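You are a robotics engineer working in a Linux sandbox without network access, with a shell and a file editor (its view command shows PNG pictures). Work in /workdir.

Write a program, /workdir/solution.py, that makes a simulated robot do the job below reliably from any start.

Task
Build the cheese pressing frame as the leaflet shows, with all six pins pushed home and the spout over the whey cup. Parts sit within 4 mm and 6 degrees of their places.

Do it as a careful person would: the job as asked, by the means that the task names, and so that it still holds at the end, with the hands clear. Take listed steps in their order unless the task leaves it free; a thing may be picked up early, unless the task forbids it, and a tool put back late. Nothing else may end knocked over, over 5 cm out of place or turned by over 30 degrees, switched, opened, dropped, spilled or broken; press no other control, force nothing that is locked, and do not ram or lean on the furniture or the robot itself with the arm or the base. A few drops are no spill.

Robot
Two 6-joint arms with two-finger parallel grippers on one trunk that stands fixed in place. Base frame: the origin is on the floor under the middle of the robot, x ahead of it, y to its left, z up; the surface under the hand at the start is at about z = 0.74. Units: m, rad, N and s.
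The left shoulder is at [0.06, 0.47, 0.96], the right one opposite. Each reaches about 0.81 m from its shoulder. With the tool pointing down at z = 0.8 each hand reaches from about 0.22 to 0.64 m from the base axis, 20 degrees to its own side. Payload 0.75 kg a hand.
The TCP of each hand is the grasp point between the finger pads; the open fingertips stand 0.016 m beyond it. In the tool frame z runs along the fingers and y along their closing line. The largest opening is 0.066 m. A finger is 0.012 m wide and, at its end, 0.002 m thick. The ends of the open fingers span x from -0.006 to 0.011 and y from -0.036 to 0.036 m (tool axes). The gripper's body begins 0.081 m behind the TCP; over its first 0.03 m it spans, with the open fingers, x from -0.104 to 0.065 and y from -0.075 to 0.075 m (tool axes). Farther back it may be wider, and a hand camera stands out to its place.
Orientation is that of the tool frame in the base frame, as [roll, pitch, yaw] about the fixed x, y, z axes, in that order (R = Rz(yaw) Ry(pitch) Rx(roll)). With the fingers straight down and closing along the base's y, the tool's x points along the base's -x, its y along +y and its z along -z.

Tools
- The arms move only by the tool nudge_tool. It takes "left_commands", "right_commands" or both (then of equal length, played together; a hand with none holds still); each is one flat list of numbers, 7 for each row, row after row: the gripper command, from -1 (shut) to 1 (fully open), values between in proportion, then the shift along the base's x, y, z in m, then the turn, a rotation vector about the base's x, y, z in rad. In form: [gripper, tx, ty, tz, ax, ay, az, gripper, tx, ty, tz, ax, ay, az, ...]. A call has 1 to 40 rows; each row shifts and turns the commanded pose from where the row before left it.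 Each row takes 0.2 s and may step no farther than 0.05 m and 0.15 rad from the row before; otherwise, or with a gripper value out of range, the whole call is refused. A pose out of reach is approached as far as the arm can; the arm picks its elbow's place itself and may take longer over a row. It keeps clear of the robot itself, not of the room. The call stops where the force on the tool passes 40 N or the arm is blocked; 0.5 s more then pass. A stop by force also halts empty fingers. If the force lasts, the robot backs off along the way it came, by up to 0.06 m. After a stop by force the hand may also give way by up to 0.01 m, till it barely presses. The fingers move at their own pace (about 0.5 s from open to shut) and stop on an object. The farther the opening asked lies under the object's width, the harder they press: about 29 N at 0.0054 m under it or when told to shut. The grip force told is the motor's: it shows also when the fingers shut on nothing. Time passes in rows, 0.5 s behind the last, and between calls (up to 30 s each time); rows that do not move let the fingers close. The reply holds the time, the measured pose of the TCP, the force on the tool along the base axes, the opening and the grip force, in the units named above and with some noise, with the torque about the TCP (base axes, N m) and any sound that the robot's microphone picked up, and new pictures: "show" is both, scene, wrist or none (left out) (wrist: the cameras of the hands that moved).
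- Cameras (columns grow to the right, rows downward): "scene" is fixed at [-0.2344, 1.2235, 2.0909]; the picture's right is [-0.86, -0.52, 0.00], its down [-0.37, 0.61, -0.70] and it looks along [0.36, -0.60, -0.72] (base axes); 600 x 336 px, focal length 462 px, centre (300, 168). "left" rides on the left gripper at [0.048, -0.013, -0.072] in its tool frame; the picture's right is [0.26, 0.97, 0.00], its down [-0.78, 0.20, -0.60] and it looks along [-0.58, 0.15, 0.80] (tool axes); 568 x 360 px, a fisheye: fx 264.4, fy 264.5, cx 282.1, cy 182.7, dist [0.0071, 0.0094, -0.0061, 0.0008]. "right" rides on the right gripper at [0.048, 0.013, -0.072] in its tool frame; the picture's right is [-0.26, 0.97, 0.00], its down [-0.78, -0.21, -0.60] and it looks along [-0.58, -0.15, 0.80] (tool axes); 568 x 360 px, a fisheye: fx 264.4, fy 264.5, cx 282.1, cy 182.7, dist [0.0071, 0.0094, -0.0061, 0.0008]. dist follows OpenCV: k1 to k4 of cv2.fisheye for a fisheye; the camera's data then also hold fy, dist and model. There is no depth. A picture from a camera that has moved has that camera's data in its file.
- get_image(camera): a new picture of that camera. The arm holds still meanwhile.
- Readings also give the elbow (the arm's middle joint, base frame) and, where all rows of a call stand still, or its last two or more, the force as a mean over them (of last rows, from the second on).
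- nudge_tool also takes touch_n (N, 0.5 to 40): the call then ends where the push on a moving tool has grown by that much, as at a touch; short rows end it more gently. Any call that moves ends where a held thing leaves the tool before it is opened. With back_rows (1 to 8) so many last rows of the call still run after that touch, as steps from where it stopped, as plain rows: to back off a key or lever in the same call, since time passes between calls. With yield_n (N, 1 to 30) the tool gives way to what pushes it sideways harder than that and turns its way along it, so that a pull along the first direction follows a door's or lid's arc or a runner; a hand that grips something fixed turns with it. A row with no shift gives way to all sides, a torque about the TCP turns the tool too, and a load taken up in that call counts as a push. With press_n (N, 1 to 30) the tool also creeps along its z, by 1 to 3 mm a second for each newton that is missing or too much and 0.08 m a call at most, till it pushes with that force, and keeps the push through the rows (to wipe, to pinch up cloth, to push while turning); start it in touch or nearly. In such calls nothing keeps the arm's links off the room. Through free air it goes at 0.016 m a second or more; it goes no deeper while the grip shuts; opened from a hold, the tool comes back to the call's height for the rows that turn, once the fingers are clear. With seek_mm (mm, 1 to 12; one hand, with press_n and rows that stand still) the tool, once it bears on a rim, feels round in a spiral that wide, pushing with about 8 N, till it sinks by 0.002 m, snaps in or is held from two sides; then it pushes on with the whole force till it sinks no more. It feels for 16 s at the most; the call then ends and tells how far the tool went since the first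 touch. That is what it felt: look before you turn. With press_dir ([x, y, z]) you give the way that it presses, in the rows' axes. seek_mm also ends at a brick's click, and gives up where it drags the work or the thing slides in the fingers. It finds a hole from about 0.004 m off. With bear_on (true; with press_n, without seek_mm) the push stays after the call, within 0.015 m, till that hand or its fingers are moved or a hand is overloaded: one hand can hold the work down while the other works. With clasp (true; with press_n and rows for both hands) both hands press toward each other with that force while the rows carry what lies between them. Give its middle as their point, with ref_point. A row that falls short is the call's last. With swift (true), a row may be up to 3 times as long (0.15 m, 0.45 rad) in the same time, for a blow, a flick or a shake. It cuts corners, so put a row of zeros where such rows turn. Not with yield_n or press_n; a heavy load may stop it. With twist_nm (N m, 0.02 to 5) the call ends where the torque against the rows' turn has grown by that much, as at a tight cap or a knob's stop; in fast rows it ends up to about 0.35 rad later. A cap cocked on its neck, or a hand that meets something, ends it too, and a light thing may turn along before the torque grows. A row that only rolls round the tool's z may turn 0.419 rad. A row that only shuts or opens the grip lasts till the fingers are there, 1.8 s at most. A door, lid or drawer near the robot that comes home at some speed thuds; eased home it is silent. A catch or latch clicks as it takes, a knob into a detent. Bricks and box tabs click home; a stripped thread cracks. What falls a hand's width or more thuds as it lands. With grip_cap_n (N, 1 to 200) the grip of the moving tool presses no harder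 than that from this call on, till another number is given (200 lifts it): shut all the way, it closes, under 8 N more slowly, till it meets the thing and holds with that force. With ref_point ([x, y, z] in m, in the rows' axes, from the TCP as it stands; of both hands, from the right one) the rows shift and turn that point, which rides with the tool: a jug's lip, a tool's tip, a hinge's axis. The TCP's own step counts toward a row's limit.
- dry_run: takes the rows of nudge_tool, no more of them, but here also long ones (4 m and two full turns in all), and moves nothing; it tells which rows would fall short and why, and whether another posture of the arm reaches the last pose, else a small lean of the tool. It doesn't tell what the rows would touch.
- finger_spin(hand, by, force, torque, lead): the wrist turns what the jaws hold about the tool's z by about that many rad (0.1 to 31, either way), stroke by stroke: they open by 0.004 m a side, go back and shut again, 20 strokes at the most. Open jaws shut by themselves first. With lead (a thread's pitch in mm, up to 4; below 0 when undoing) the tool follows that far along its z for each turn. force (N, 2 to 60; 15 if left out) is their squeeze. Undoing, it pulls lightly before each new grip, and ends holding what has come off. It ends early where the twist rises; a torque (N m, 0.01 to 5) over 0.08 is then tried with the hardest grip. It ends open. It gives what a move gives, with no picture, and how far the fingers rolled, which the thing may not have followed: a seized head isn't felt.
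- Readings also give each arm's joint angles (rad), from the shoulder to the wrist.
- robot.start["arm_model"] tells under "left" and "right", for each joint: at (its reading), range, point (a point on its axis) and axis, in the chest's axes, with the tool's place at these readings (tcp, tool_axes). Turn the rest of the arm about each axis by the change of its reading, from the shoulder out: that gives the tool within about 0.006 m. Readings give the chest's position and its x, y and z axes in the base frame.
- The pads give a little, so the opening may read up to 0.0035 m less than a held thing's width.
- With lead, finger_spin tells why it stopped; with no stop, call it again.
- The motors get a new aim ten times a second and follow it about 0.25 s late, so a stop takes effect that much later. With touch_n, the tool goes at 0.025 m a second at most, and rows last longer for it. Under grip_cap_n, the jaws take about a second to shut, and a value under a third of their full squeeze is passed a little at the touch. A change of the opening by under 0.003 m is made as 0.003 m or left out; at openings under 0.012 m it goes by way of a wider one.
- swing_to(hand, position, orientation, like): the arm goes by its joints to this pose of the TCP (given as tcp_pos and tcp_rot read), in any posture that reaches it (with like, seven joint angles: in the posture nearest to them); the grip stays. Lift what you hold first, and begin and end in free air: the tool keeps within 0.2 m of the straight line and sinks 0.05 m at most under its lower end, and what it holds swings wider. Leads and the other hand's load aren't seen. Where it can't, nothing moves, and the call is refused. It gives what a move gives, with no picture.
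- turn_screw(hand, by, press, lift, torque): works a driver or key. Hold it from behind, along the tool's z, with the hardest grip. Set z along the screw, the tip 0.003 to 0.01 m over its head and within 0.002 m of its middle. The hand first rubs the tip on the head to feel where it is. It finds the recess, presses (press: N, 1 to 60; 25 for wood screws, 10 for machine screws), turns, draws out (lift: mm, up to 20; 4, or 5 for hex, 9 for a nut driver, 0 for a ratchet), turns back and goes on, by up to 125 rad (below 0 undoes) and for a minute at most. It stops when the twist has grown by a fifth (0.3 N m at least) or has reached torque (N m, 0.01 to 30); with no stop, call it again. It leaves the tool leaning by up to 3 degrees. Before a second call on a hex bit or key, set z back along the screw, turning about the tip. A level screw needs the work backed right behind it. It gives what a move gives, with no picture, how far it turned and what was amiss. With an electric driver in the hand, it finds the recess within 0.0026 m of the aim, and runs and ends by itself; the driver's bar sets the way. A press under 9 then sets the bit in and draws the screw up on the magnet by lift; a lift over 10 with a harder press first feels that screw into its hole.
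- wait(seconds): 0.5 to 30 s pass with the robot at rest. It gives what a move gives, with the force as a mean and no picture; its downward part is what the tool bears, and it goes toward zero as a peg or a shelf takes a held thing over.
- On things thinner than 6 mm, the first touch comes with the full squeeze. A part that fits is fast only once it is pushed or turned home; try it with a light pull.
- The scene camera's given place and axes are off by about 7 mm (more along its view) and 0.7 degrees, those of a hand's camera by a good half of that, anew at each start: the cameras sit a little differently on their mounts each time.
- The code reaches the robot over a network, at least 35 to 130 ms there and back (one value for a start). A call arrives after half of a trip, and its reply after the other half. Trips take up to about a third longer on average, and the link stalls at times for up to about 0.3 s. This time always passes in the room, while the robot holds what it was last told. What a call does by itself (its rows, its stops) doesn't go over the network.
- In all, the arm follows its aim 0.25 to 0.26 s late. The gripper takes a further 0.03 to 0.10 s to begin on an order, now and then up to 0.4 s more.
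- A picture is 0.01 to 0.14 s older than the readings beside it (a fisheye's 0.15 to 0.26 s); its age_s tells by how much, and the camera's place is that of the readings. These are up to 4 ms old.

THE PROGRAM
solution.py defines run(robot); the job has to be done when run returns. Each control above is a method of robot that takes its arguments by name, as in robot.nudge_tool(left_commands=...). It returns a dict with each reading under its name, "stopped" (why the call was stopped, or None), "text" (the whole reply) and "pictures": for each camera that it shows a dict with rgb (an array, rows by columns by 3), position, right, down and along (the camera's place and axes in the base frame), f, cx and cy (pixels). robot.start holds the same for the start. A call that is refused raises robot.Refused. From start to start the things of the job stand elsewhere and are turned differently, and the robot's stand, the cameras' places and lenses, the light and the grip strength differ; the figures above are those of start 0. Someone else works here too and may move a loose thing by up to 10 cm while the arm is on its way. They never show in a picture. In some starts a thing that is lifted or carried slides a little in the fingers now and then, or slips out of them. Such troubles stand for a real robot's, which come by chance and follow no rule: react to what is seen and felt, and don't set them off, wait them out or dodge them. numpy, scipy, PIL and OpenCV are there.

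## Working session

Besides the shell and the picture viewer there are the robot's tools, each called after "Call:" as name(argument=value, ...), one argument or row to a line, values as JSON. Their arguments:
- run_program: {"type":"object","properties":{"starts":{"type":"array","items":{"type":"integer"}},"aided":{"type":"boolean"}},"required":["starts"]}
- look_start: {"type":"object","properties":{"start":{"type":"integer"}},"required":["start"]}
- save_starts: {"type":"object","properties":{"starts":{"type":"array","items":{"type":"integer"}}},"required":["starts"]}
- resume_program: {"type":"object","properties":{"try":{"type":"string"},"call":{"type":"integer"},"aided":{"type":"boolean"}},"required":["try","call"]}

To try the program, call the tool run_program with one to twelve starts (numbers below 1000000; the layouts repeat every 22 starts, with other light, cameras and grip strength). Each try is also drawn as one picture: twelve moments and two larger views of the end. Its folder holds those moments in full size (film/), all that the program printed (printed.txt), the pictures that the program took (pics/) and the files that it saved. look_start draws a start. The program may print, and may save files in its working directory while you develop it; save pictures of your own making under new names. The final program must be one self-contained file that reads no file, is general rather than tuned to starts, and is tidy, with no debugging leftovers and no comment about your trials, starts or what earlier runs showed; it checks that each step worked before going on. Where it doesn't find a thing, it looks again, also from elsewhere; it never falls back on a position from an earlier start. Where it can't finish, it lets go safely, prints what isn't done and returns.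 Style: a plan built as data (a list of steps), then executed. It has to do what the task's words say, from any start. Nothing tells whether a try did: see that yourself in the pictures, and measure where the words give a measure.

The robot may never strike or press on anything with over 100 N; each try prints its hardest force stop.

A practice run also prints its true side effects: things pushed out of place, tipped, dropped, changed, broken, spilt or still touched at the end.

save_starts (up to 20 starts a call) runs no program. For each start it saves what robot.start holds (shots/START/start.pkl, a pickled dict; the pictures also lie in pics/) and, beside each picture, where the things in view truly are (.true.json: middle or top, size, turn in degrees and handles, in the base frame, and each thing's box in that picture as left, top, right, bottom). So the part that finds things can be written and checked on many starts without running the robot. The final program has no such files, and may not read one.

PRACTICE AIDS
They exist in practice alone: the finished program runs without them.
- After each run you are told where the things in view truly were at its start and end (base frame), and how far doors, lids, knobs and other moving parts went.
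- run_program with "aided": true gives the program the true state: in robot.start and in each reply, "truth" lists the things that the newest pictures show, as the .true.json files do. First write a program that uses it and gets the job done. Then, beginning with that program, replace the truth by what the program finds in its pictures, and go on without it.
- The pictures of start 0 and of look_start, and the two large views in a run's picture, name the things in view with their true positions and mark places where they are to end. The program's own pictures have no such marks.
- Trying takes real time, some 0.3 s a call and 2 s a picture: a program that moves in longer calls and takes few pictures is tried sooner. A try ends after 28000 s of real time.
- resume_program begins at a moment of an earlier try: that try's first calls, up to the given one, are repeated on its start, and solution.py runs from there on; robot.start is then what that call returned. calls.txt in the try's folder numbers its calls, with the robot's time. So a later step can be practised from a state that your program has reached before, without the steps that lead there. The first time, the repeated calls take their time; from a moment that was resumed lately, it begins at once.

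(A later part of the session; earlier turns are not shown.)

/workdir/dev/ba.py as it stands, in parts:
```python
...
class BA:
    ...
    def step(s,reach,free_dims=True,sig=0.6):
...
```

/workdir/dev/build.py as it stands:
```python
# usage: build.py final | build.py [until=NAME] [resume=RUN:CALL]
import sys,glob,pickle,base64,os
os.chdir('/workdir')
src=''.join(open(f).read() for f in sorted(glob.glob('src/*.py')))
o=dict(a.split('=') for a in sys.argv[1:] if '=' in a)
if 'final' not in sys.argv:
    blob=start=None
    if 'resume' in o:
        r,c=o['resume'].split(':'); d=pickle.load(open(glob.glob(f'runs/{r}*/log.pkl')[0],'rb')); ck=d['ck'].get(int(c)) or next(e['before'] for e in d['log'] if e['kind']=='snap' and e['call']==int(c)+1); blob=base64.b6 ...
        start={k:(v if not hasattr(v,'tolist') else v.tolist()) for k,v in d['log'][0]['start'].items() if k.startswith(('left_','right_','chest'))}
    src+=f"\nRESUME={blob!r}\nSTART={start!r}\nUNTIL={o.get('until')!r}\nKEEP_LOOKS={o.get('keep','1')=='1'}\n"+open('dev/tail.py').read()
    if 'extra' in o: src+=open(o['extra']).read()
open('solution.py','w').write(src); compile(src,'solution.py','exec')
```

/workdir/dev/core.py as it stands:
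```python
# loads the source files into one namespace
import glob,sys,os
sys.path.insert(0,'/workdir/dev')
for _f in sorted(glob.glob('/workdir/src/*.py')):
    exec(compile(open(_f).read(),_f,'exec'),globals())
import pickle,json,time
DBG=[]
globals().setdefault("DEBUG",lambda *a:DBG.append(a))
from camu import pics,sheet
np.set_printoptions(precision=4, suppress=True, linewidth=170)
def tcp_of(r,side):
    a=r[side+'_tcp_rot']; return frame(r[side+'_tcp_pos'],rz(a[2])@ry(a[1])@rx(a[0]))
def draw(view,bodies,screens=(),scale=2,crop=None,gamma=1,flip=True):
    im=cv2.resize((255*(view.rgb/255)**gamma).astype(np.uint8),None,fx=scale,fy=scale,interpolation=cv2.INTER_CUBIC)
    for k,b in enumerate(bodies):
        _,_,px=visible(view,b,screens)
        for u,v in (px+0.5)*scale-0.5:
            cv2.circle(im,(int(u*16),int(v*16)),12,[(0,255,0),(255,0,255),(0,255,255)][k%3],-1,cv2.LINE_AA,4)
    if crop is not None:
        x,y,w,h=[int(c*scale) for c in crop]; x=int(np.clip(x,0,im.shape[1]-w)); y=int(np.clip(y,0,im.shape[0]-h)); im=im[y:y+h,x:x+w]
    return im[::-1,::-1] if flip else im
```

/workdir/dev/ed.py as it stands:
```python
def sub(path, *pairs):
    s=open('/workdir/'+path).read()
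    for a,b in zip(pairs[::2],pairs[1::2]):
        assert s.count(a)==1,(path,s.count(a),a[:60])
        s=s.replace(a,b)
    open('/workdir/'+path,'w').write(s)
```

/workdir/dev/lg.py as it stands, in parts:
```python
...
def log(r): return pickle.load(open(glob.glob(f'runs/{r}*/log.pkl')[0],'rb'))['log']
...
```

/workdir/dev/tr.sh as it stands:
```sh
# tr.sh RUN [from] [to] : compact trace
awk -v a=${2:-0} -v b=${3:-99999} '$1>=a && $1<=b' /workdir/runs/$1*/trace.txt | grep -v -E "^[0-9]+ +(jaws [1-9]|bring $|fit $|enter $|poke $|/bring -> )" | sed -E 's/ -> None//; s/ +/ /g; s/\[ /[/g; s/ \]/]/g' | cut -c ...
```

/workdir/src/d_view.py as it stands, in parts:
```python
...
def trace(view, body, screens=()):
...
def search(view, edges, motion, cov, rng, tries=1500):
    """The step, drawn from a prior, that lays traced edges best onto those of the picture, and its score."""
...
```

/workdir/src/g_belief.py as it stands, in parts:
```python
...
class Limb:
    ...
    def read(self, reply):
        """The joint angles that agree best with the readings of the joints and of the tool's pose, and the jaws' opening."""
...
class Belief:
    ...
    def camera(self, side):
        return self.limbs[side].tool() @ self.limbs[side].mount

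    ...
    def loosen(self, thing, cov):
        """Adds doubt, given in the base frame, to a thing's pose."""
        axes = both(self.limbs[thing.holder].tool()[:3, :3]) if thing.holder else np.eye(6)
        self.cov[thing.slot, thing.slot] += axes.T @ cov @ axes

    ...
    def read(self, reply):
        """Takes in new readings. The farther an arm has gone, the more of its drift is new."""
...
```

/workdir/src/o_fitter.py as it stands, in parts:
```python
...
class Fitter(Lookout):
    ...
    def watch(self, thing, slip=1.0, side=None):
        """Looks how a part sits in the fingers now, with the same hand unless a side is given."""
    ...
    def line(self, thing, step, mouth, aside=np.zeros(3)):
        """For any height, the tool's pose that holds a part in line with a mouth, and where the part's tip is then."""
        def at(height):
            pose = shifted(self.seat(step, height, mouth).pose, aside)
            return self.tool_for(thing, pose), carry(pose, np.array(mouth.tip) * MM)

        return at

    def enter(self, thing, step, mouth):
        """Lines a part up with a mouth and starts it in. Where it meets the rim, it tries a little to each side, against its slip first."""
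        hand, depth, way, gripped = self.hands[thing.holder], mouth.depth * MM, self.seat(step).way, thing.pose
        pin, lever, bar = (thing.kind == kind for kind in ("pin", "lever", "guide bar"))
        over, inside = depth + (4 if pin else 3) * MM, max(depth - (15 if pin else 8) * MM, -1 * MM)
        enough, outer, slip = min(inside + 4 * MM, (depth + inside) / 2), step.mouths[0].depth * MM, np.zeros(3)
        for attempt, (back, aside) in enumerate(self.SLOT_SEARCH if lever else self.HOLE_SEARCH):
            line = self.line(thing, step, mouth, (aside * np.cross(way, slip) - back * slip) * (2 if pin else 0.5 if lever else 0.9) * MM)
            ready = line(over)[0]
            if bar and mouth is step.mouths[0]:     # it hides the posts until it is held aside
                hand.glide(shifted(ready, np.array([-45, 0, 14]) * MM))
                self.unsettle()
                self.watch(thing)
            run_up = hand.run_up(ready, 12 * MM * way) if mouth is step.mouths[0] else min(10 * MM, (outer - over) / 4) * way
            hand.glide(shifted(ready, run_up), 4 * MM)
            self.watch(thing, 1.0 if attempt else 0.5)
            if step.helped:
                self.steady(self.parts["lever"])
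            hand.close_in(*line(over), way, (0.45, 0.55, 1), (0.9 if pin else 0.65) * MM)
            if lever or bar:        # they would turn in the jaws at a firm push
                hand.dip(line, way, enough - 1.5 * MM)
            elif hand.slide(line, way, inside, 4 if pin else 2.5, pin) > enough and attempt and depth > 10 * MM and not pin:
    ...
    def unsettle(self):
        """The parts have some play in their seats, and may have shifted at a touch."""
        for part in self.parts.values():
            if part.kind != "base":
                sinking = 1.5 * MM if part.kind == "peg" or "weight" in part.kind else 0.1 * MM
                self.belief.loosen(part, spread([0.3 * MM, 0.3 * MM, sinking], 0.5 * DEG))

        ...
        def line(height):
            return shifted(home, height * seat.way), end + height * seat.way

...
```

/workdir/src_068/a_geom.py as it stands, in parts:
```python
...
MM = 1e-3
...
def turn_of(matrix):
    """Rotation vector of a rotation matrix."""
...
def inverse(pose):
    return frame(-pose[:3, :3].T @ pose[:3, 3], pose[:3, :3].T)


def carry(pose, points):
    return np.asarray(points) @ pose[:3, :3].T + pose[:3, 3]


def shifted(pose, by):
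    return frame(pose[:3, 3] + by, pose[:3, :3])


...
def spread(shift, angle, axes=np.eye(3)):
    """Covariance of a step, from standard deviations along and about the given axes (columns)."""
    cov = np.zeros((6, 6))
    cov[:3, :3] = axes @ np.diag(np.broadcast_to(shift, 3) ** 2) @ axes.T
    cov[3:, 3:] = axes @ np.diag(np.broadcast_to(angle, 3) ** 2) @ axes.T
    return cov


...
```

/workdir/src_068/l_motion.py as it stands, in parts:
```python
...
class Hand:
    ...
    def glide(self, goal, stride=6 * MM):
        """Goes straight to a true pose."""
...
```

View /workdir/v/a.png

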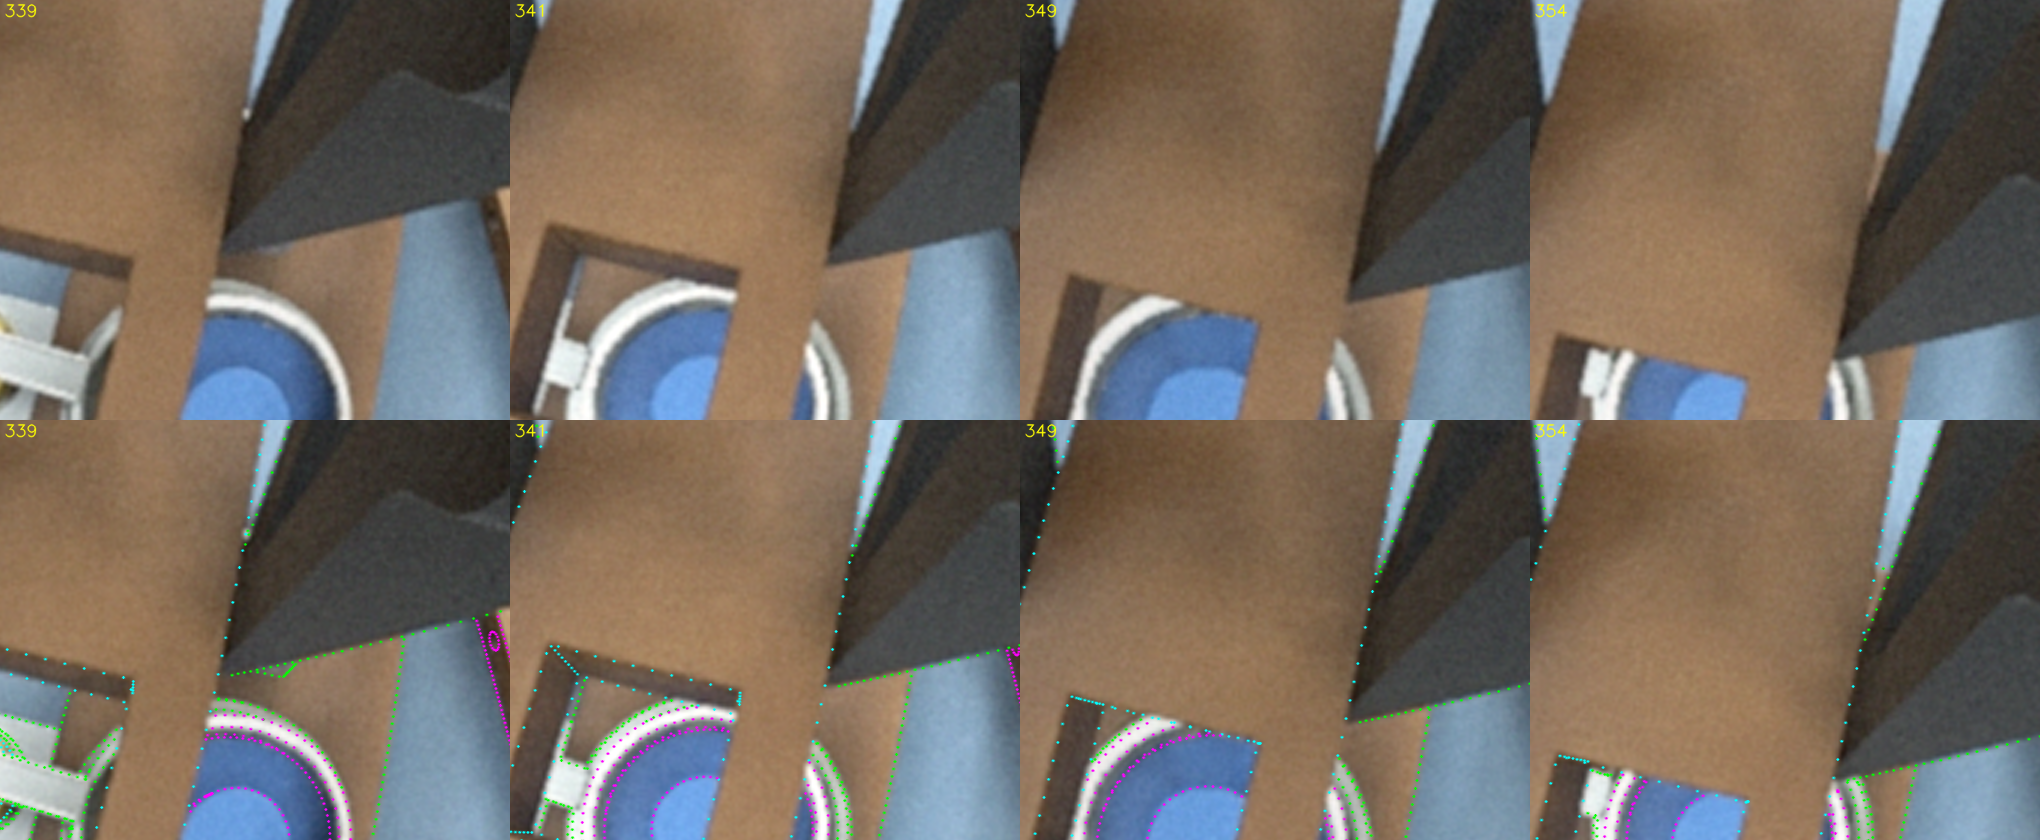

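```bash
cd /workdir && python dev/lg.py 074_start55 337 339 341 349 s=1.6 c=2; cat > /tmp/s2.py <<'EOF'
import sys; sys.path.insert(0,'/workdir/dev')
from lg import *
np.set_printoptions(precision=1,suppress=True,linewidth=200)
L=log('074_start55')
for e in L:
    if e['kind']=='snap' and e['call']>=120:
        T={k:(p,r) for k,p,r,h in e['things']}
        if 'tall post' not in T: continue
        b=T['base'][0]; p,r=T['tall post']; q,r2=T['short post']
        if r is None and r2 is None and e['call']<330: continue
        if e['call']>440: break
        print(e['call'],e['side'][0],'tall',r,carry(inverse(b)@p,[0,0,.1946])*1e3,turn_of((inverse(b)@p)[:3,:3])*57.3,'short',r2,carry(inverse(b)@q,[0,0,.1548])*1e3)
EOF
python /tmp/s2.py
```

```text
123 l tall True [  0.1  82.2 216.9] [ 0.9 -0.2 -0.1] short None [ -0.9 -86.1 174.7]
126 l tall True [  0.   87.5 217. ] [-0.8 -0.   0.3] short True [ -0.4 -86.  174.7]
143 r tall None [  0.1  87.5 217.1] [-0.8  0.   0.3] short True [  0.2 -85.3 174.8]
145 r tall None [  0.2  87.6 217.1] [-0.8  0.   0.3] short True [  0.7 -85.1 174.8]
160 r tall None [  0.2  87.6 217.1] [-0.8  0.   0.3] short True [  0.  -85.5 174.8]
175 r tall True [  0.1  86.5 216.9] [-0.6  0.   0.6] short None [  0.1 -85.5 174.8]
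177 r tall True [  0.   86.6 216.8] [-0.7  0.   0.6] short None [  0.1 -85.5 174.8]
191 r tall True [ -0.9  84.4 216.5] [ 0.  -0.4 -0.4] short True [  0.3 -86.3 174.8]
243 r tall True [ -0.4  85.2 216.5] [-0.1 -0.2 -0.2] short True [  0.6 -86.5 174.8]
245 r tall True [ -0.4  85.2 216.5] [-0.1 -0.2 -0.1] short True [  0.6 -86.5 174.8]
251 r tall True [ -0.5  85.2 216.5] [-0.1 -0.3 -0.1] short None [  0.6 -86.5 174.8]
254 r tall True [ -0.6  85.1 216.6] [-0.1 -0.3 -0.1] short None [  0.5 -86.6 174.8]
259 r tall None [ -0.6  85.1 216.6] [-0.1 -0.3 -0.1] short True [  1.  -86.3 174.8]
274 r tall True [ -0.1  84.7 216.6] [ 0.  -0.1 -0.1] short True [  1.1 -86.3 174.8]
276 r tall True [ -0.2  84.6 216.6] [ 0.1 -0.1 -0. ] short True [  1.1 -86.2 174.8]
282 r tall None [ -0.2  84.6 216.6] [ 0.1 -0.2 -0. ] short True [  1.1 -86.2 174.8]
284 r tall None [ -0.3  84.7 216.6] [ 0.1 -0.2 -0. ] short True [  1.1 -86.2 174.8]
287 r tall True [  0.1  85.8 216.3] [-0.3 -0.1  0.2] short True [  1.2 -86.6 174.8]
294 l tall None [  0.   85.8 216.3] [-0.3 -0.1  0.2] short True [  1.  -86.5 174.8]
303 l tall None [  0.   85.8 216.3] [-0.3 -0.1  0.2] short True [  1.  -86.6 174.8]
306 l tall True [  0.6  86.4 216.4] [-0.4  0.1  0.3] short True [  1.2 -86.6 174.8]
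308 l tall True [  0.8  86.5 216.4] [-0.4  0.1  0.4] short True [  1.3 -86.7 174.8]
315 l tall True [  0.9  86.6 216.4] [-0.4  0.1  0.5] short True [  1.3 -86.7 174.8]
318 l tall True [  0.9  86.6 216.4] [-0.4  0.1  0.5] short True [  1.3 -86.8 174.8]
321 l tall True [  1.5  86.7 216.4] [-0.4  0.2  0.3] short True [  2.  -86.6 174.7]
334 l tall None [  1.5  86.7 216.4] [-0.4  0.2  0.3] short None [  2.  -86.6 174.7]
337 l tall None [  1.5  86.7 216.4] [-0.4  0.2  0.4] short None [  2.1 -86.6 174.7]
339 l tall None [  1.5  86.6 216.4] [-0.4  0.2  0.4] short None [  2.1 -86.6 174.7]
341 l tall None [  1.5  86.6 216.4] [-0.4  0.2  0.4] short None [  2.1 -86.6 174.7]
349 l tall None [  1.5  86.6 216.4] [-0.4  0.2  0.4] short None [  2.1 -86.6 174.7]
352 l tall None [  1.5  86.6 216.4] [-0.4  0.2  0.4] short None [  2.1 -86.7 174.7]
354 l tall None [  1.5  86.6 216.4] [-0.4  0.2  0.4] short None [  2.1 -86.7 174.7]
362 l tall True [ -0.7  83.2 216.4] [ 0.6 -0.4  0.3] short None [  2.1 -86.7 174.7]
369 l tall None [ -0.7  83.2 216.4] [ 0.6 -0.4  0.3] short None [  2.1 -86.7 174.7]
375 l tall None [ -0.7  83.2 216.4] [ 0.6 -0.4  0.3] short None [  2.1 -86.7 174.7]
378 l tall None [ -0.7  83.2 216.4] [ 0.6 -0.4  0.3] short None [  2.1 -86.7 174.7]
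381 l tall None [ -0.7  83.2 216.4] [ 0.6 -0.4  0.3] short None [  2.1 -86.7 174.7]
387 l tall None [ -0.7  83.2 216.4] [ 0.6 -0.4  0.3] short None [  2.1 -86.7 174.7]
390 l tall None [ -0.7  83.2 216.4] [ 0.6 -0.4  0.3] short None [  2.1 -86.7 174.7]
392 l tall None [ -0.7  83.2 216.4] [ 0.6 -0.4  0.3] short None [  2.1 -86.7 174.7]
394 l tall None [ -0.7  83.2 216.4] [ 0.6 -0.4  0.3] short None [  2.1 -86.7 174.7]
404 l tall True [ -0.8  83.1 216.4] [ 0.6 -0.5  0.4] short None [  2.1 -86.7 174.7]
407 l tall None [ -0.8  83.1 216.4] [ 0.6 -0.4  0.4] short None [  2.1 -86.7 174.7]
409 l tall None [ -0.8  83.1 216.4] [ 0.6 -0.5  0.4] short None [  2.1 -86.7 174.7]
418 l tall True [ -0.6  83.  216.4] [ 0.7 -0.4  0.2] short None [  2.1 -86.7 174.7]
421 l tall None [ -0.6  82.9 216.4] [ 0.7 -0.4  0.3] short True [ -0.1 -86.1 174.7]
423 l tall None [ -0.6  82.9 216.4] [ 0.7 -0.4  0.3] short None [ -0.1 -86.1 174.7]
430 l tall True [ -0.9  82.5 216.4] [ 0.8 -0.5  0.2] short None [ -0.1 -86.1 174.7]
436 l tall None [ -0.9  82.5 216.4] [ 0.8 -0.5  0.2] short None [ -0.1 -86.1 174.7]
```

View /workdir/v/a.png

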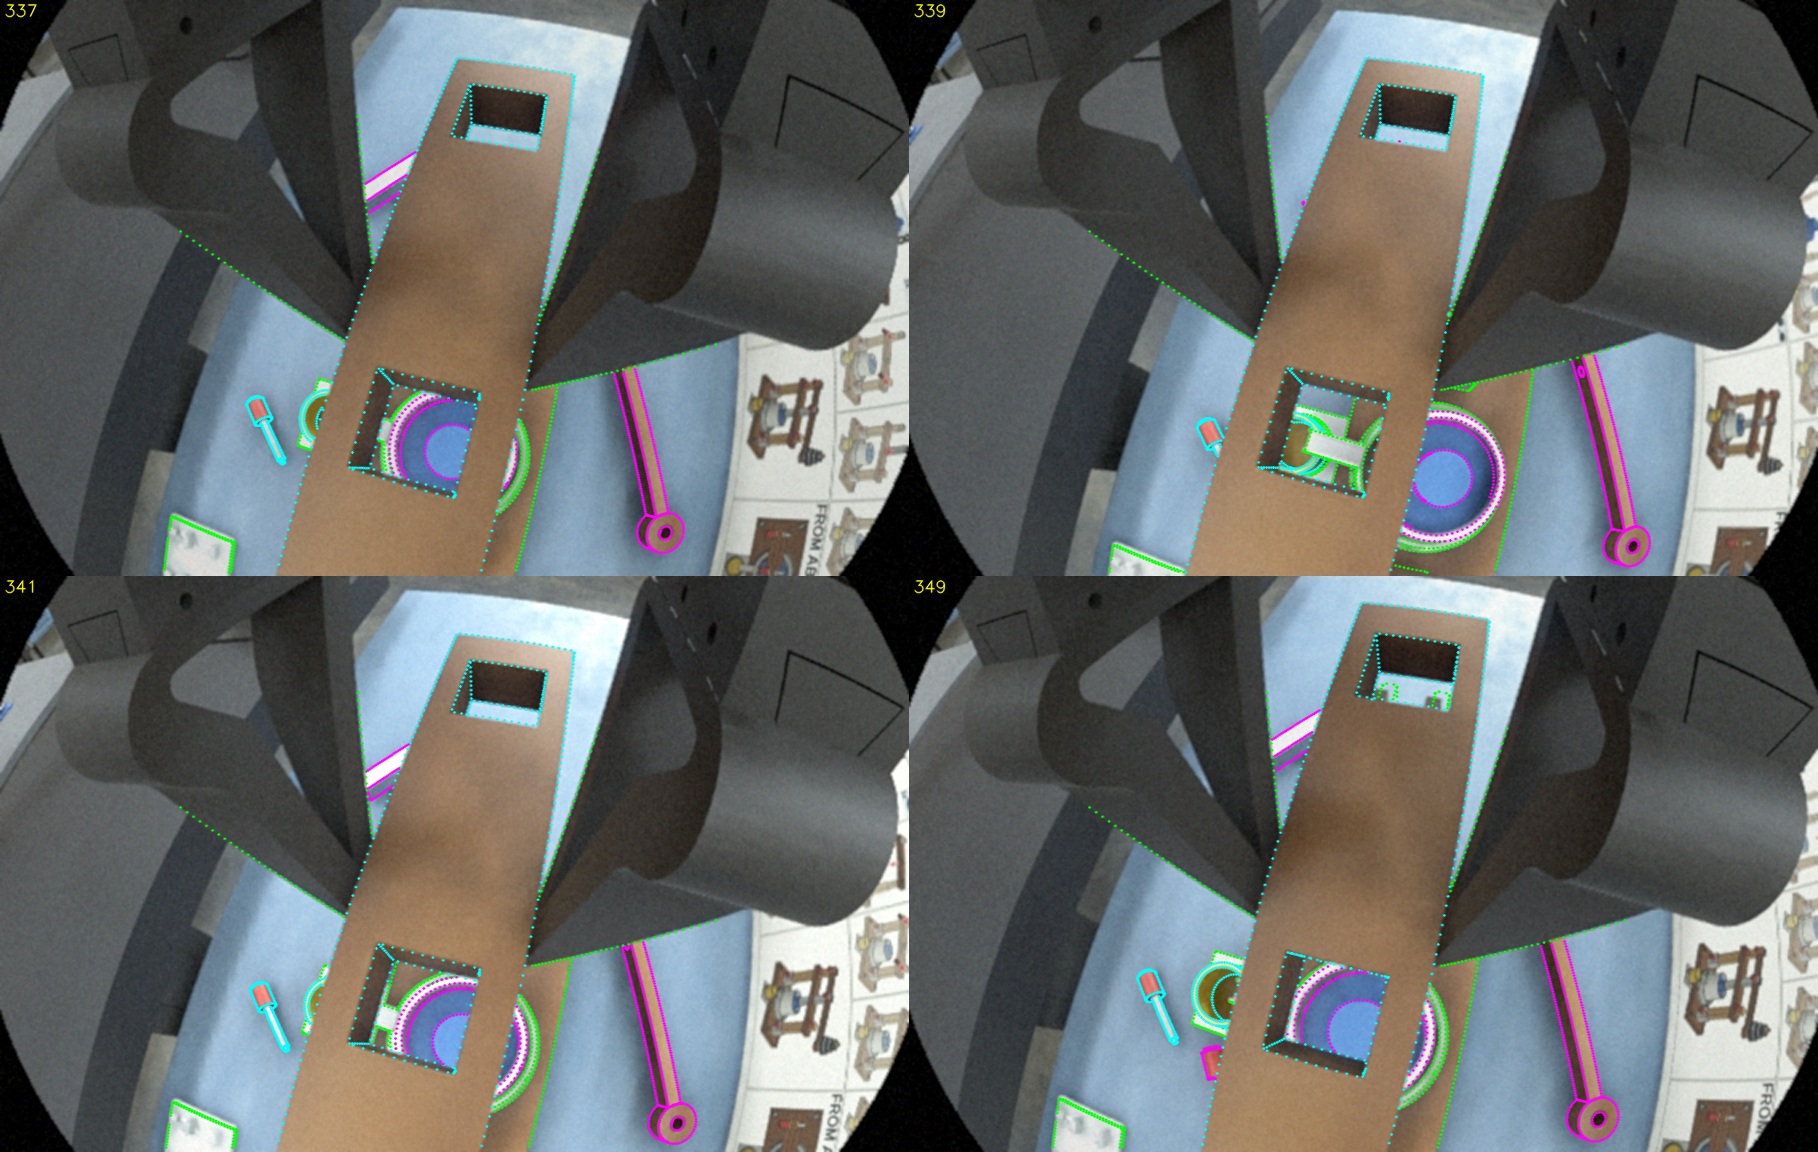

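```bash
cd /workdir && cat > /tmp/s3.py <<'EOF'
import sys; sys.path.insert(0,'/workdir/dev')
from lg import *
import re
np.set_printoptions(precision=1,suppress=True,linewidth=200)
for d in sorted(glob.glob('runs/0[5-7]*/trace.txt')):
    r=d.split('/')[1]; txt=open(d).read()
    if 'survey' not in txt[:200]: continue
    m=re.search(r'==== STEP guide bar call (\d+)',txt); n=re.search(r'==== STEP right bar pin call (\d+)',txt)
    if not m: continue
    a,b=int(m.group(1)),int(n.group(1)) if n else 99999
    L=log(r); out=''; first=None
    for e in L:
        if e['kind']=='snap' and a<e['call']<=min(b,a+60):
            T={k:(p,s,h) for k,p,s,h in e['things']}
            if 'guide bar' in T and T['guide bar'][2]:
                out+={True:'T',False:'F',None:'.'}[T['tall post'][1]]
                if first is None: first=(carry(inverse(T['base'][0])@T['tall post'][0],[0,0,.1946])*1e3,carry(inverse(T['base'][0])@T['short post'][0],[0,0,.1548])*1e3)
    seg=txt[m.start():n.start() if n else None]
    rv=re.findall(r'review -> (\w+) off(\[.*?\])',txt)[:2]
    print(r,'dips',seg.count(' dip'+' \n'),first[0],first[1],out,re.sub(' +',' ',re.search(r'take guide bar (\w+) .*? (z\[.*)',seg).group(2)))
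    del L
EOF
python /tmp/s3.py; bash dev/tr.sh 074_start55 113 126
```

```text
050_start50 dips 0 [ -0.2  85.2 215.7] [  2.3 -85.7 175.4] ...T z[ 0 -21 -98] x[ 0 -98 21] at[ 0 27 18]
051_start60 dips 0 [  0.6  85.5 215.7] [  0.3 -86.2 175.1] ...... z[ 15 -37 -92] x[ -6 -93 37] at[-2 9 22] MK
051_start90 dips 0 [ -0.6  85.  215.6] [ -0.4 -85.4 175.4] ...T z[ 0 21 -98] x[ 0 98 21] at[ 0 -5 18]
063_start82 dips 2 [ -0.2  85.6 215.2] [  0.5 -85.1 175.5] ....T... z[-15 37 -92] x[ 6 93 37] at[ 2 -9 22] MK
064_start70 dips 2 [  0.6  85.9 215.2] [  0.5 -85.9 175.2] .T.TTTT. z[ 0 -68 -73] x[ 0 -73 68] at[ 0 55 15]
065_start62 dips 2 [ -0.5  85.7 215.4] [ -0.5 -85.3 175.8] ..T.TTTT z[ 0 21 -98] x[ 0 98 21] at[ 0 -5 18]
065_start63 dips 2 [ -1.   84.1 215.3] [ -0.2 -86.  175.8] ....TTTT z[ 0 21 -98] x[ 0 98 21] at[ 0 -5 18]
066_start104 dips 2 [  0.6  85.2 215.5] [ -0.1 -85.5 175.5] ...T.TTT z[ 15 -37 -92] x[ -6 -93 37] at[-2 9 22] MK
067_start111 dips 2 [ -0.4  84.  216.1] [ -0.1 -85.7 175.8] .TTTTTTT z[ 0 -68 -73] x[ 0 -73 68] at[ 0 55 15]
067_start57 dips 2 [  0.7  85.8 215.6] [  0.3 -85.2 175.8] .TTTTTTT z[ 0 -68 -73] x[ 0 -73 68] at[ 0 55 15]
067_start66 dips 2 [ -1.2  85.5 216.4] [ -1.  -85.3 176. ] ....TTTT z[ 0 21 -98] x[ 0 98 21] at[ 0 -5 18]
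068_start51 dips 2 [ -1.1  84.7 215.9] [ -0.7 -84.8 176.1] ......TT z[ 28 0 -96] x[ 0 -100 0] at[-5 3 25] MK
068_start69 dips 5 [  0.6  85.8 215.6] [  0.9 -85.7 175.5] ..T....T. z[ 0 -21 -98] x[ 0 -98 21] at[ 0 27 18]
073_start52 dips 3 [ -0.7  83.1 215.9] [ -0.8 -85.8 175.3] ..T..T.TT z[ 0 21 -98] x[ 0 98 21] at[ 0 -5 18]
073_start53 dips 2 [ -0.6  85.1 216.1] [ -0.  -85.4 175.1] ..T.TTTT z[ 0 21 -98] x[ 0 98 21] at[ 0 -5 18]
074_start54 dips 2 [ -0.5  84.9 215.4] [ -0.3 -86.4 175.1] ..T.TTTT z[ 0 21 -98] x[ 0 98 21] at[ 0 -5 18]
074_start55 dips 16 [  1.5  86.7 216.4] [  2.  -86.6 174.7] .......T. z[ 0 -21 -98] x[ 0 -98 21] at[ 0 27 18]
113 steer err[-0.5 0.6 0.1 -0.4 -0.3 0.1]
114 steer err[0.2 -0.2 0. -0.4 -0.2 0.2]
115 push 0.4N err[-0.1 0.2 -1. -0. -0.3 -0.2]
115 slide 28.0m -> 27.0m 
116 look l 7 held:True dtool [0.1 0.2 0.] dheld [1.1 0.5 -0.9 -0.2 -0.3 -0.2]
117 push 0.4N err[-0.3 0.1 -0.9 0.2 -0.4 -0.2]
118 push 1.5N err[0.5 0.4 2.8 -0.2 -0.1 0.1]
119 push 3.1N err[0.6 -0.1 1.5 -0.2 -0.2 0.1]
120 push 5.9N err[0.6 -0.8 1.7 -0.2 -0.4 0.]
121 push 7.0N err[0.7 -1.3 1.4 -0.2 -0.4 0.1]
121 slide -1.0m -> 2.0m 
123 look l 7 held:True dtool [-0.1 0.1 -0.] dheld [-0.5 0.3 -1.8 -0.2 -1.1 -0.2]
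125 glide err[0.6 0.5 3.1 -0.3 -0.5 0.1]
126 look l 11 dtool [-0.2 -0.2 -0.]
126 review -> True off[0. 1.2 2.5] rot[-0.8 -0. 0.3] h2.5
126 ==== STEP right socket pin call 126
126 next_move pin -> move pin 0.1 
126 take pin right c0.0+0.0 w16 gap36 z[50 0 -87] x[-87 0 -50] at[-16 0 12]
```

```bash
cd /workdir && sed -n 95,267p src/g_belief.py; sed -n 300,312p src/k_planner.py
```

```text
                ends.append(start + way * (np.flatnonzero(clear).max(initial=-1) + 1))
            return slice(ends[0], ends[1] + 1)

        rows, columns = widened(rows, self.bare[:, columns].mean(1)), widened(columns, self.bare[rows].mean(0))
        self.top = np.zeros(self.bare.shape, np.uint8)
        self.top[rows, columns] = 1
        self.beyond = [Body(SHAPES["neighbour"], frame([0.53, self.ys[columns.start] - 0.02, TABLE]))]

    def cells(self, points):
        index = np.rint((points[..., :2] - self.grid[0, 0, :2]) / self.CELL).astype(int)
        return np.clip(index[..., 0], 0, len(self.xs) - 1), np.clip(index[..., 1], 0, len(self.ys) - 1)


class Belief:
    """An extended Kalman filter over the errors of both arms and the poses of all things."""

    FLOOR = spread(0.15 * MM, 0.15 * DEG)

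    def __init__(self, start):
        self.cov = np.zeros((0, 0))
        self.limbs = {side: Limb(side, start, self._claim) for side in SIDES}
        self.things, self.hints, self.table = [], [], Table()
        self.rng = np.random.default_rng(0)

    def _claim(self, cov):
        size = len(self.cov)
        self.cov = np.pad(self.cov, (0, 6))
        self.cov[size:, size:] = cov
        return slice(size, size + 6)

    def add(self, kind, pose, cov):
        """Enters a thing that has been found. It takes the place of the nearest lost one of its kind."""
        lost = [thing for thing in self.things if thing.kind == kind and thing.lost]
        if not lost:
            self.things.append(Thing(kind, pose, self._claim(cov)))
            return self.things[-1]
        thing = min(lost, key=lambda thing: np.linalg.norm(thing.pose[:3, 3] - pose[:3, 3]))
        thing.lost, thing.fitted, thing.sightings = False, False, 0
        self.restate(thing, pose, np.zeros((6, len(self.cov))), cov)
        return thing

    def known(self):
        return [thing for thing in self.things if not thing.lost]

    def of_kind(self, kind):
        return [thing for thing in self.known() if thing.kind == kind]

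    def missing(self, kind):
        return KINDS[kind].count - len(self.of_kind(kind))

    def dropped(self, kind):
        return any(thing.kind == kind and thing.lost and thing.fallen for thing in self.things)

    def occupied(self, kind, pose, others=()):
        """Whether a thing at this pose would lie deep in a known one."""
        core = carry(pose, KINDS[kind].core)
        bodies = [Body(thing.shape, self.pose(thing)) for thing in self.things
                  if not thing.lost and not (thing.kind in FIXED and kind in ("pin", "peg"))]
        for body in bodies + self.table.fixtures + list(others):
            distances = body.shape.distance(carry(inverse(body.pose), core))
            if (distances < 0).mean() > 0.25 or distances.min() < -6 * MM:
                return True
        return False

    def pose(self, thing):
        return self.limbs[thing.holder].tool() @ thing.pose if thing.holder else thing.pose

    def camera(self, side):
        return self.limbs[side].tool() @ self.limbs[side].mount

    def hand_bodies(self, side):
        limb = self.limbs[side]
        return [Body(finger_shape(limb.gap), limb.tool()), Body(PALM, limb.tool())]

    # Slopes tell how a pose (as a step in the base frame) depends on the whole state.

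    def tool_slopes(self, side, point=None):
        limb = self.limbs[side]
        slopes = np.zeros((6, len(self.cov)))
        slopes[:, limb.slots[0]], slopes[:, limb.slots[1]] = limb.chain.jacobian(limb.joints + limb.offsets), np.eye(6)
        return slopes if point is None else leverage(limb.tool()[:3, 3], point) @ slopes

    def camera_slopes(self, side, point):
        limb, slopes = self.limbs[side], self.tool_slopes(side, point)
        slopes[:, limb.slots[2]] = leverage(self.camera(side)[:3, 3], point) @ both(limb.tool()[:3, :3])
        return slopes

    def slopes(self, thing, point=None):
        origin = self.pose(thing)[:3, 3]
        slopes = self.tool_slopes(thing.holder, origin) if thing.holder else np.zeros((6, len(self.cov)))
        slopes[:, thing.slot] = both(self.limbs[thing.holder].tool()[:3, :3]) if thing.holder else np.eye(6)
        return slopes if point is None else leverage(origin, point) @ slopes

    def doubt(self, slopes):
        return slopes @ self.cov @ slopes.T + spread(0.02 * MM, 0.02 * DEG)

    def absorb(self, slopes, information, pull, floor=FLOOR):
        """Takes in a measurement of the step that the slopes describe, trusting it no better than the floor."""
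        damping = np.linalg.inv(np.eye(6) + information @ floor)
        information, pull = damping @ information, damping @ pull
        link = self.cov @ slopes.T
        gain = link @ np.linalg.inv(np.eye(6) + information @ slopes @ link)
        change = gain @ pull
        self.cov = self.cov - gain @ information @ link.T
        self.cov = (self.cov + self.cov.T) / 2
        for limb in self.limbs.values():
            limb.offsets = limb.offsets + change[limb.slots[0]]
            limb.drift = limb.drift + change[limb.slots[1]]
            limb.mount = nudged(limb.mount, change[limb.slots[2]])
        for thing in self.things:
            thing.pose = nudged(thing.pose, change[thing.slot])

    def restate(self, thing, pose, slopes, cov):
        """Gives a thing a new pose that hangs on the state by the slopes, with some doubt of its own."""
        rows = slopes @ self.cov
        self.cov[thing.slot, :], self.cov[:, thing.slot] = rows, rows.T
        self.cov[thing.slot, thing.slot] = rows @ slopes.T + cov
        thing.pose = pose

    def loosen(self, thing, cov):
        """Adds doubt, given in the base frame, to a thing's pose."""
        axes = both(self.limbs[thing.holder].tool()[:3, :3]) if thing.holder else np.eye(6)
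        self.cov[thing.slot, thing.slot] += axes.T @ cov @ axes

    def attach(self, thing, side, grip):
        """The jaws have shut on a thing: they centre it and line it up with their pads."""
        tool = self.limbs[side].tool()
        slopes = both(tool[:3, :3].T) @ (self.slopes(thing) - self.tool_slopes(side, thing.pose[:3, 3]))
        pose, nominal = inverse(tool) @ thing.pose, inverse(grip.tool)
        back = leverage(grip.pad, pose[:3, 3])
        shaken = spread(np.array([0.5, 3, 0.5]) * MM, np.array([12 if grip.makeshift else 4, 1.2, 4]) * DEG)
        self.restate(thing, pose, slopes, back @ shaken @ back.T)
        thing.holder, thing.grip, thing.fitted = side, grip, False
        slopes = np.zeros((6, len(self.cov)))
        slopes[:, thing.slot] = np.linalg.inv(back)
        firm = (0 if grip.makeshift else 1) / ((4 if thing.kind == "dish" else 1.2) * DEG) ** 2
        information = np.diag([0, 1 / (0.5 * MM) ** 2, 0, firm, 0, firm])
        self.absorb(slopes, information, information @ slopes[:, thing.slot] @ step_to(pose, nominal))

    def detach(self, thing, cov):
        pose, slopes = self.pose(thing), self.slopes(thing)
        thing.holder = None
        self.restate(thing, pose, slopes, cov)

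    def tie(self, thing, mate, pose, cov):
        """Takes a thing to be at a pose that hangs on a mate, give or take the covariance."""
        self.restate(thing, pose, self.slopes(mate, pose[:3, 3]), cov)

    def settle(self):
        """What may lie tilted still does not lie in the table. A pin's roll does not show, so it is taken to lie level."""
        for thing in self.known():
            if (thing.kind == "pin" or thing.fallen) and not (thing.holder or thing.fitted):
                if thing.kind == "pin" and abs(thing.pose[2, 0]) < 0.9:
                    along, beside = thing.pose[:3, 0], unit(np.cross(EZ, thing.pose[:3, 0]))
                    thing.pose = frame(thing.pose[:3, 3], np.column_stack([along, beside, np.cross(along, beside)]))
                points = carry(thing.pose, thing.shape.skeleton)
                lowest = points[np.argmin(points[:, 2])]
                if lowest[2] < TABLE - 0.3 * MM:
                    information = np.diag([0, 0, 1 / (0.5 * MM) ** 2, 0, 0, 0])
                    self.absorb(self.slopes(thing, lowest), information, information[2] * (TABLE - lowest[2]))

    def held(self, side):
        return next((thing for thing in self.things if thing.holder == side), None)

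    def read(self, reply):
        """Takes in new readings. The farther an arm has gone, the more of its drift is new."""
        for limb in self.limbs.values():
            joints, limb.gap = limb.read(reply)
            keep = np.exp(-np.linalg.norm(joints - limb.joints) / 0.5)
            limb.joints, limb.drift, slot = joints, limb.drift * keep, limb.slots[1]
            self.cov[slot, :] *= keep
            self.cov[:, slot] *= keep
            self.cov[slot, slot] += (1 - keep ** 2) * limb.DRIFT
    room = np.minimum(*scene.room(joints[order], MAX_GAP, scene.load()))
    cost = np.where(room > 15 * MM, cost[order], np.inf)
    for body in list(scene.things.values()) + scene.fixtures + scene.other:
        into = inverse(body.pose)
        if body.shape.distance(carry(into, [target]))[0] > 12 * MM:
            cost += 2 * body.shape.hides(carry(into, target), carry(into, eyes[order]), 4 * MM)
    return [joints[order[k]] for k in np.argsort(cost)[:4] if np.isfinite(cost[k])]
```

```bash
cd /workdir && python dev/lg.py 074_start55 362 404 418 430 both f="held:0,85,9" w=110,90 s=4.4 c=4; sed -n 1,60p src/e_parts.py | sed -n 12,33p; grep -n -A12 "def bar_shape" src/e_parts.py; sed -n 1,50p src/d_view.py
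```

```text
        shape.box((half - 6.05) / 2, half, z0, z1, x=sign * (half + 6.05) / 2)
    holes(shape, half, hole)


def base_shape():
    shape = Shape(3)
    shape.box(64.5, 119.5, 0, 20)
    for y in (85, -85):
        shape.prism((16.5, 16.5, 20, 0, y), (16.5, 16.5, 56, 0, y))
        shape.square(13.3, 13.3, 56, y=y)
        holes(shape, 16.5, 42, 4.5, y)
        for sign in (1, -1):
            shape.solid(1.6, 16.5, 20, 56, sign * 14.9, y)
            shape.solid(16.5, 1.6, 20, 56, 0, y + sign * 14.9)
            shape.circle((sign * 50, y / 85 * 105, 21), EZ, 7.8)
            shape.disc(20, 25.5, 5, x=sign * 50, y=y / 85 * 105, ends=(False, False), sides=False)
    shape.disc(20, 26, 54.1, 51.3, sides=False)
    shape.box(31.5, 30, 0, 3, x=-95.8)
    shape.disc(3, 9, 24.3, 22.4, x=-96.7, sides=False)
    return shape


53:def bar_shape():
54-    shape = Shape()
55-    shape.prism((18.9, 109.6, 0.2), (18.9, 109.6, 17.6))
56-    start = -109.6
57-    for y, half in ((-85, 11.5), (0, 10.45), (85, 11.5)):
58-        shape.prism((half, half, 0.2, 0, y), (half, half, 17.6, 0, y))
59-        for sign in (1, -1):
60-            shape.solid((18.9 - half) / 2, half + 1, 0.2, 17.6, sign * (18.9 + half) / 2, y)
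61-        shape.solid(18.9, (y - half - start) / 2, 0.2, 17.6, y=(y - half + start) / 2)
62-        start = y + half
63-    shape.solid(18.9, (109.6 - start) / 2, 0.2, 17.6, y=(109.6 + start) / 2)
64-    return shape
65-


# ---------------------------------------------------------------- pictures

class View:
    """A picture with its lens, the supposed pose of its camera, and the edges found in it."""

    BINS = 8

    def __init__(self, picture):
        self.rgb = np.asarray(picture["rgb"])[..., :3].astype(np.float32)
        self.height, self.width = self.rgb.shape[:2]
        self.focal = np.array([picture["f"], picture.get("fy", picture["f"])], float)
        self.centre = np.array([picture["cx"], picture["cy"]], float)
        self.dist = np.array(picture["dist"], float) if picture.get("model") == "fisheye" else None
        u, _, v = np.linalg.svd(np.array([picture["right"], picture["down"], picture["along"]], float).T)
        self.pose = frame(picture["position"], u @ v)
        self.smooth = cv2.GaussianBlur(self.rgb, (0, 0), 0.6)
        self.free = np.zeros((self.height, self.width), np.uint8)
        self.free[2:-2, 2:-2] = 1
        if self.dist is not None:
            rows, columns = np.indices(self.free.shape)
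            self.free[np.hypot(columns - self.centre[0], rows - self.centre[1]) > 0.48 * self.width] = 0
        self._chamfer = None

    def pixels(self, points):
        """Pixel positions of points given in the camera's frame."""
        points = np.asarray(points, float)
        if self.dist is None:
            return points[..., :2] / np.maximum(points[..., 2:], 1e-6) * self.focal + self.centre
        r = np.hypot(points[..., 0], points[..., 1]) + 1e-12
        angle = np.arctan2(r, points[..., 2])
        square, (a, b, c, d) = np.minimum(angle ** 2, 2.0), self.dist
        bent = angle * (1 + square * (a + square * (b + square * (c + square * d))))
        return points[..., :2] * (bent / r)[..., None] * self.focal + self.centre

    def project(self, points):
        return self.pixels(carry(inverse(self.pose), points))

    def rays(self, pixels):
        flat = (np.asarray(pixels, float) - self.centre) / self.focal
        r = np.linalg.norm(flat, axis=-1, keepdims=True) + 1e-12
        angle = np.arctan(r)
        if self.dist is not None:
            angle, (a, b, c, d) = r, self.dist
            for _ in range(6):
                square = angle ** 2
                angle = r / (1 + square * (a + square * (b + square * (c + square * d))))
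        return np.concatenate([flat / r * np.sin(angle), np.cos(angle)], -1) @ self.pose[:3, :3].T
```

View /workdir/v/a.png

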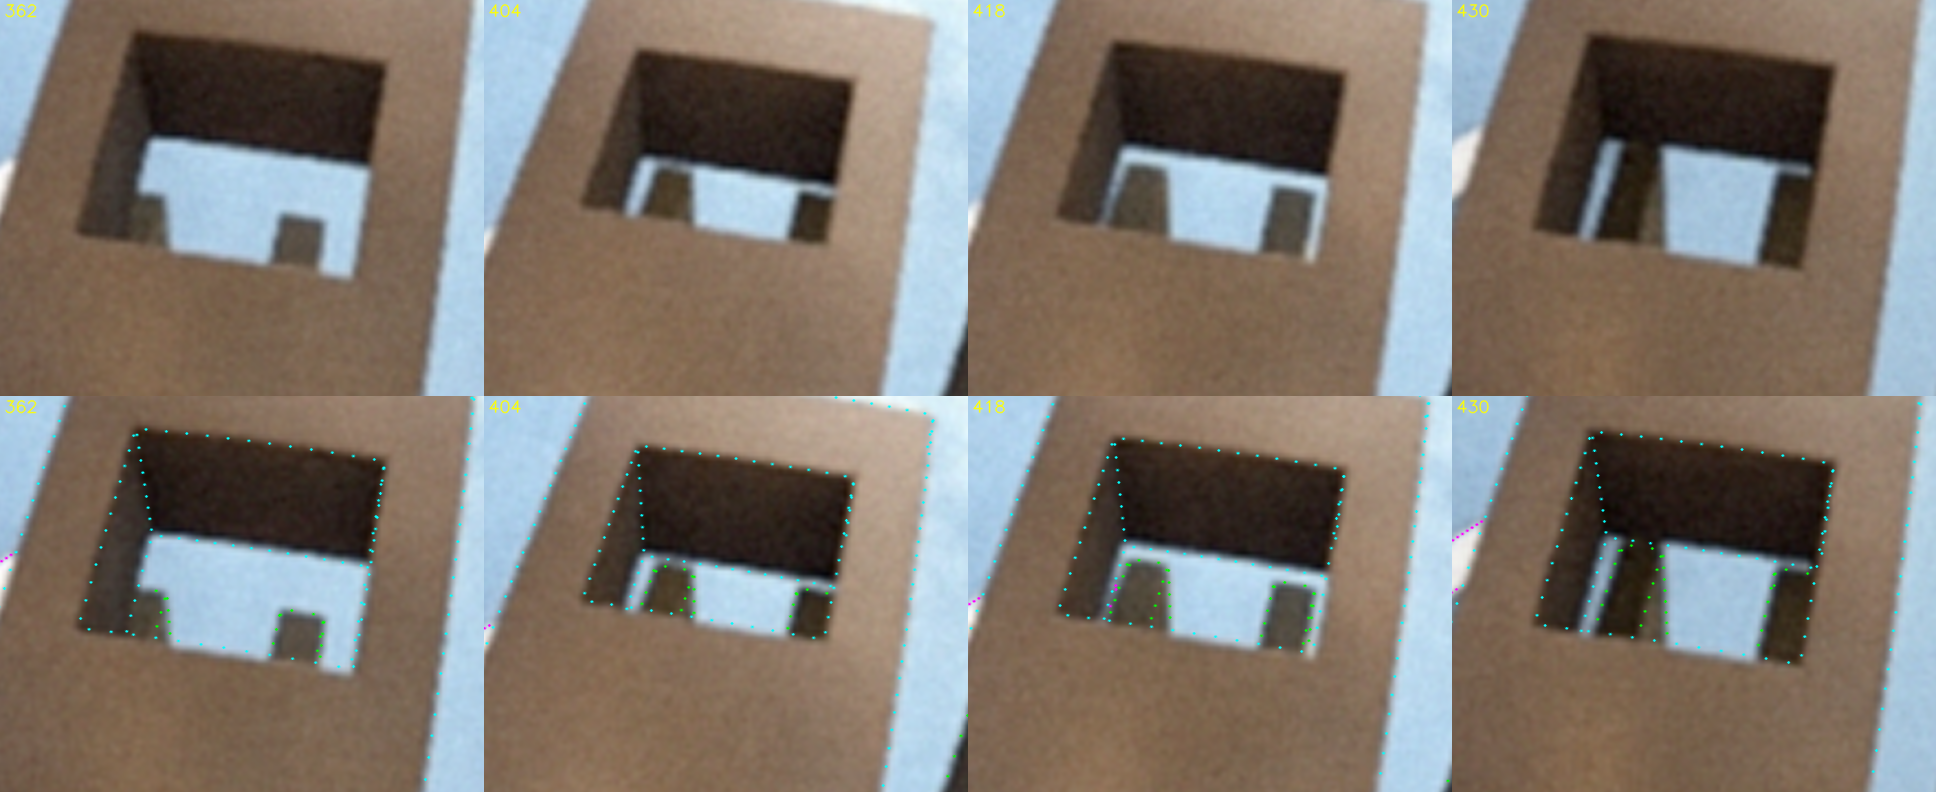

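```bash
cd /workdir && cat > /tmp/e4.py <<'EOF'
import sys; sys.path.insert(0,'/workdir/dev')
from ed import sub
sub('src/o_fitter.py', '''            ready = line(over)[0]
            if bar and mouth is step.mouths[0]:     # it hides the posts until it is held aside
                hand.glide(shifted(ready, np.array([-45, 0, 14]) * MM))
                self.unsettle()
                self.watch(thing)
''', '''            if bar and mouth is step.mouths[0]:
                self.peek(thing, self.parts[mouth.mate], *line(over + 14 * MM))
            ready = line(over)[0]
''', '''    def enter(self, thing, step, mouth):
''', '''    def peek(self, bar, post, above, top):
        """The guide bar hides the post under it. Held to one side and to the other, it lets the camera look down on the post's top."""
        hand = self.hands[bar.holder]
        hand.glide(above)
        along = (top - self.belief.camera(hand.side)[:3, 3])[1]
        self.unsettle()
        self.belief.loosen(post, spread([0, 0, 1 * MM], 0))
        for aside in (52 * MM, -52 * MM):
            with contextlib.suppress(Setback):
                hand.glide(shifted(above, np.array([aside, along, 0])), 10 * MM)
                self.watch(bar, 0.5)

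    def enter(self, thing, step, mouth):
''')
EOF
python /tmp/e4.py; python dev/build.py resume=074_start55:321 until="guide bar"
```

```text
(no output)
```

Call:
resume_program(
  try="074_start55",
  call=321,
  aided=false,
)

```text
start 55: the program ran to its end; ended at 904 s after 178 calls; force stops 0; side effects: none; picture: runs/075_start55/film.png
truly, at the start (base frame, m): tall post middle [0.583, 0.375, 0.753], turned 78.0 degrees; short post middle [0.522, 0.37, 0.753], turned 90.0 degrees; spouted dish middle [0.561, -0.198, 0.754], turned 6.0 degrees; baby cheese mould middle [0.681, -0.279, 0.77], turned 107.0 degrees; blue follower middle [0.376, -0.14, 0.755], turned -164.0 degrees; guide bar middle [0.451, 0.373, 0.749], turned -88.0 degrees; forked plunger middle [0.315, 0.296, 0.75], turned -127.0 degrees; press lever middle [0.557, 0.125, 0.751], turned -67.0 degrees; weight peg middle [0.447, -0.447, 0.78], turned -175.0 degrees; knobbed pin middle [0.424, 0.178, 0.748], turned -96.0 degrees; knobbed pin middle [0.274, 0.023, 0.748], turned -134.0 degrees; knobbed pin middle [0.343, -0.018, 0.748], turned -149.0 degrees; knobbed pin middle [0.26, -0.405, 0.75], turned 32.0 degrees; knobbed pin middle [0.267, -0.343, 0.756], turned -104.0 degrees; knobbed pin middle [0.389, -0.362, 0.748], turned -123.0 degrees; large iron weight middle [0.497, -0.327, 0.748], turned -112.0 degrees
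truly, at the end (base frame, m): tall post middle [0.43, 0.135, 0.857], turned 90.0 degrees; short post middle [0.43, -0.035, 0.837], turned 90.0 degrees; spouted dish middle [0.413, 0.052, 0.775], turned -92.0 degrees; baby cheese mould middle [0.431, 0.051, 0.794], turned 105.0 degrees; blue follower middle [0.432, 0.05, 0.821], turned -117.0 degrees; guide bar middle [0.43, 0.049, 0.884], turned -90.0 degrees; forked plunger middle [0.315, 0.296, 0.75], turned -127.0 degrees; press lever middle [0.557, 0.125, 0.751], turned -67.0 degrees; weight peg middle [0.447, -0.447, 0.78], turned -175.0 degrees; knobbed pin middle [0.424, 0.178, 0.748], turned -96.0 degrees; knobbed pin middle [0.274, 0.023, 0.748], turned -134.0 degrees; knobbed pin middle [0.343, -0.018, 0.748], turned -149.0 degrees; knobbed pin middle [0.422, -0.035, 0.782], turned -91.0 degrees; knobbed pin middle [0.266, -0.346, 0.756], turned -104.0 degrees; knobbed pin middle [0.421, 0.135, 0.782], turned -89.0 degrees; large iron weight middle [0.497, -0.327, 0.748], turned -112.0 degrees
guide bar: the guide bar does not go in
calls 499 pics 38 real 377 s, in calls 357 s; guidebar@321 guidebar@423 guidebar@432
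```

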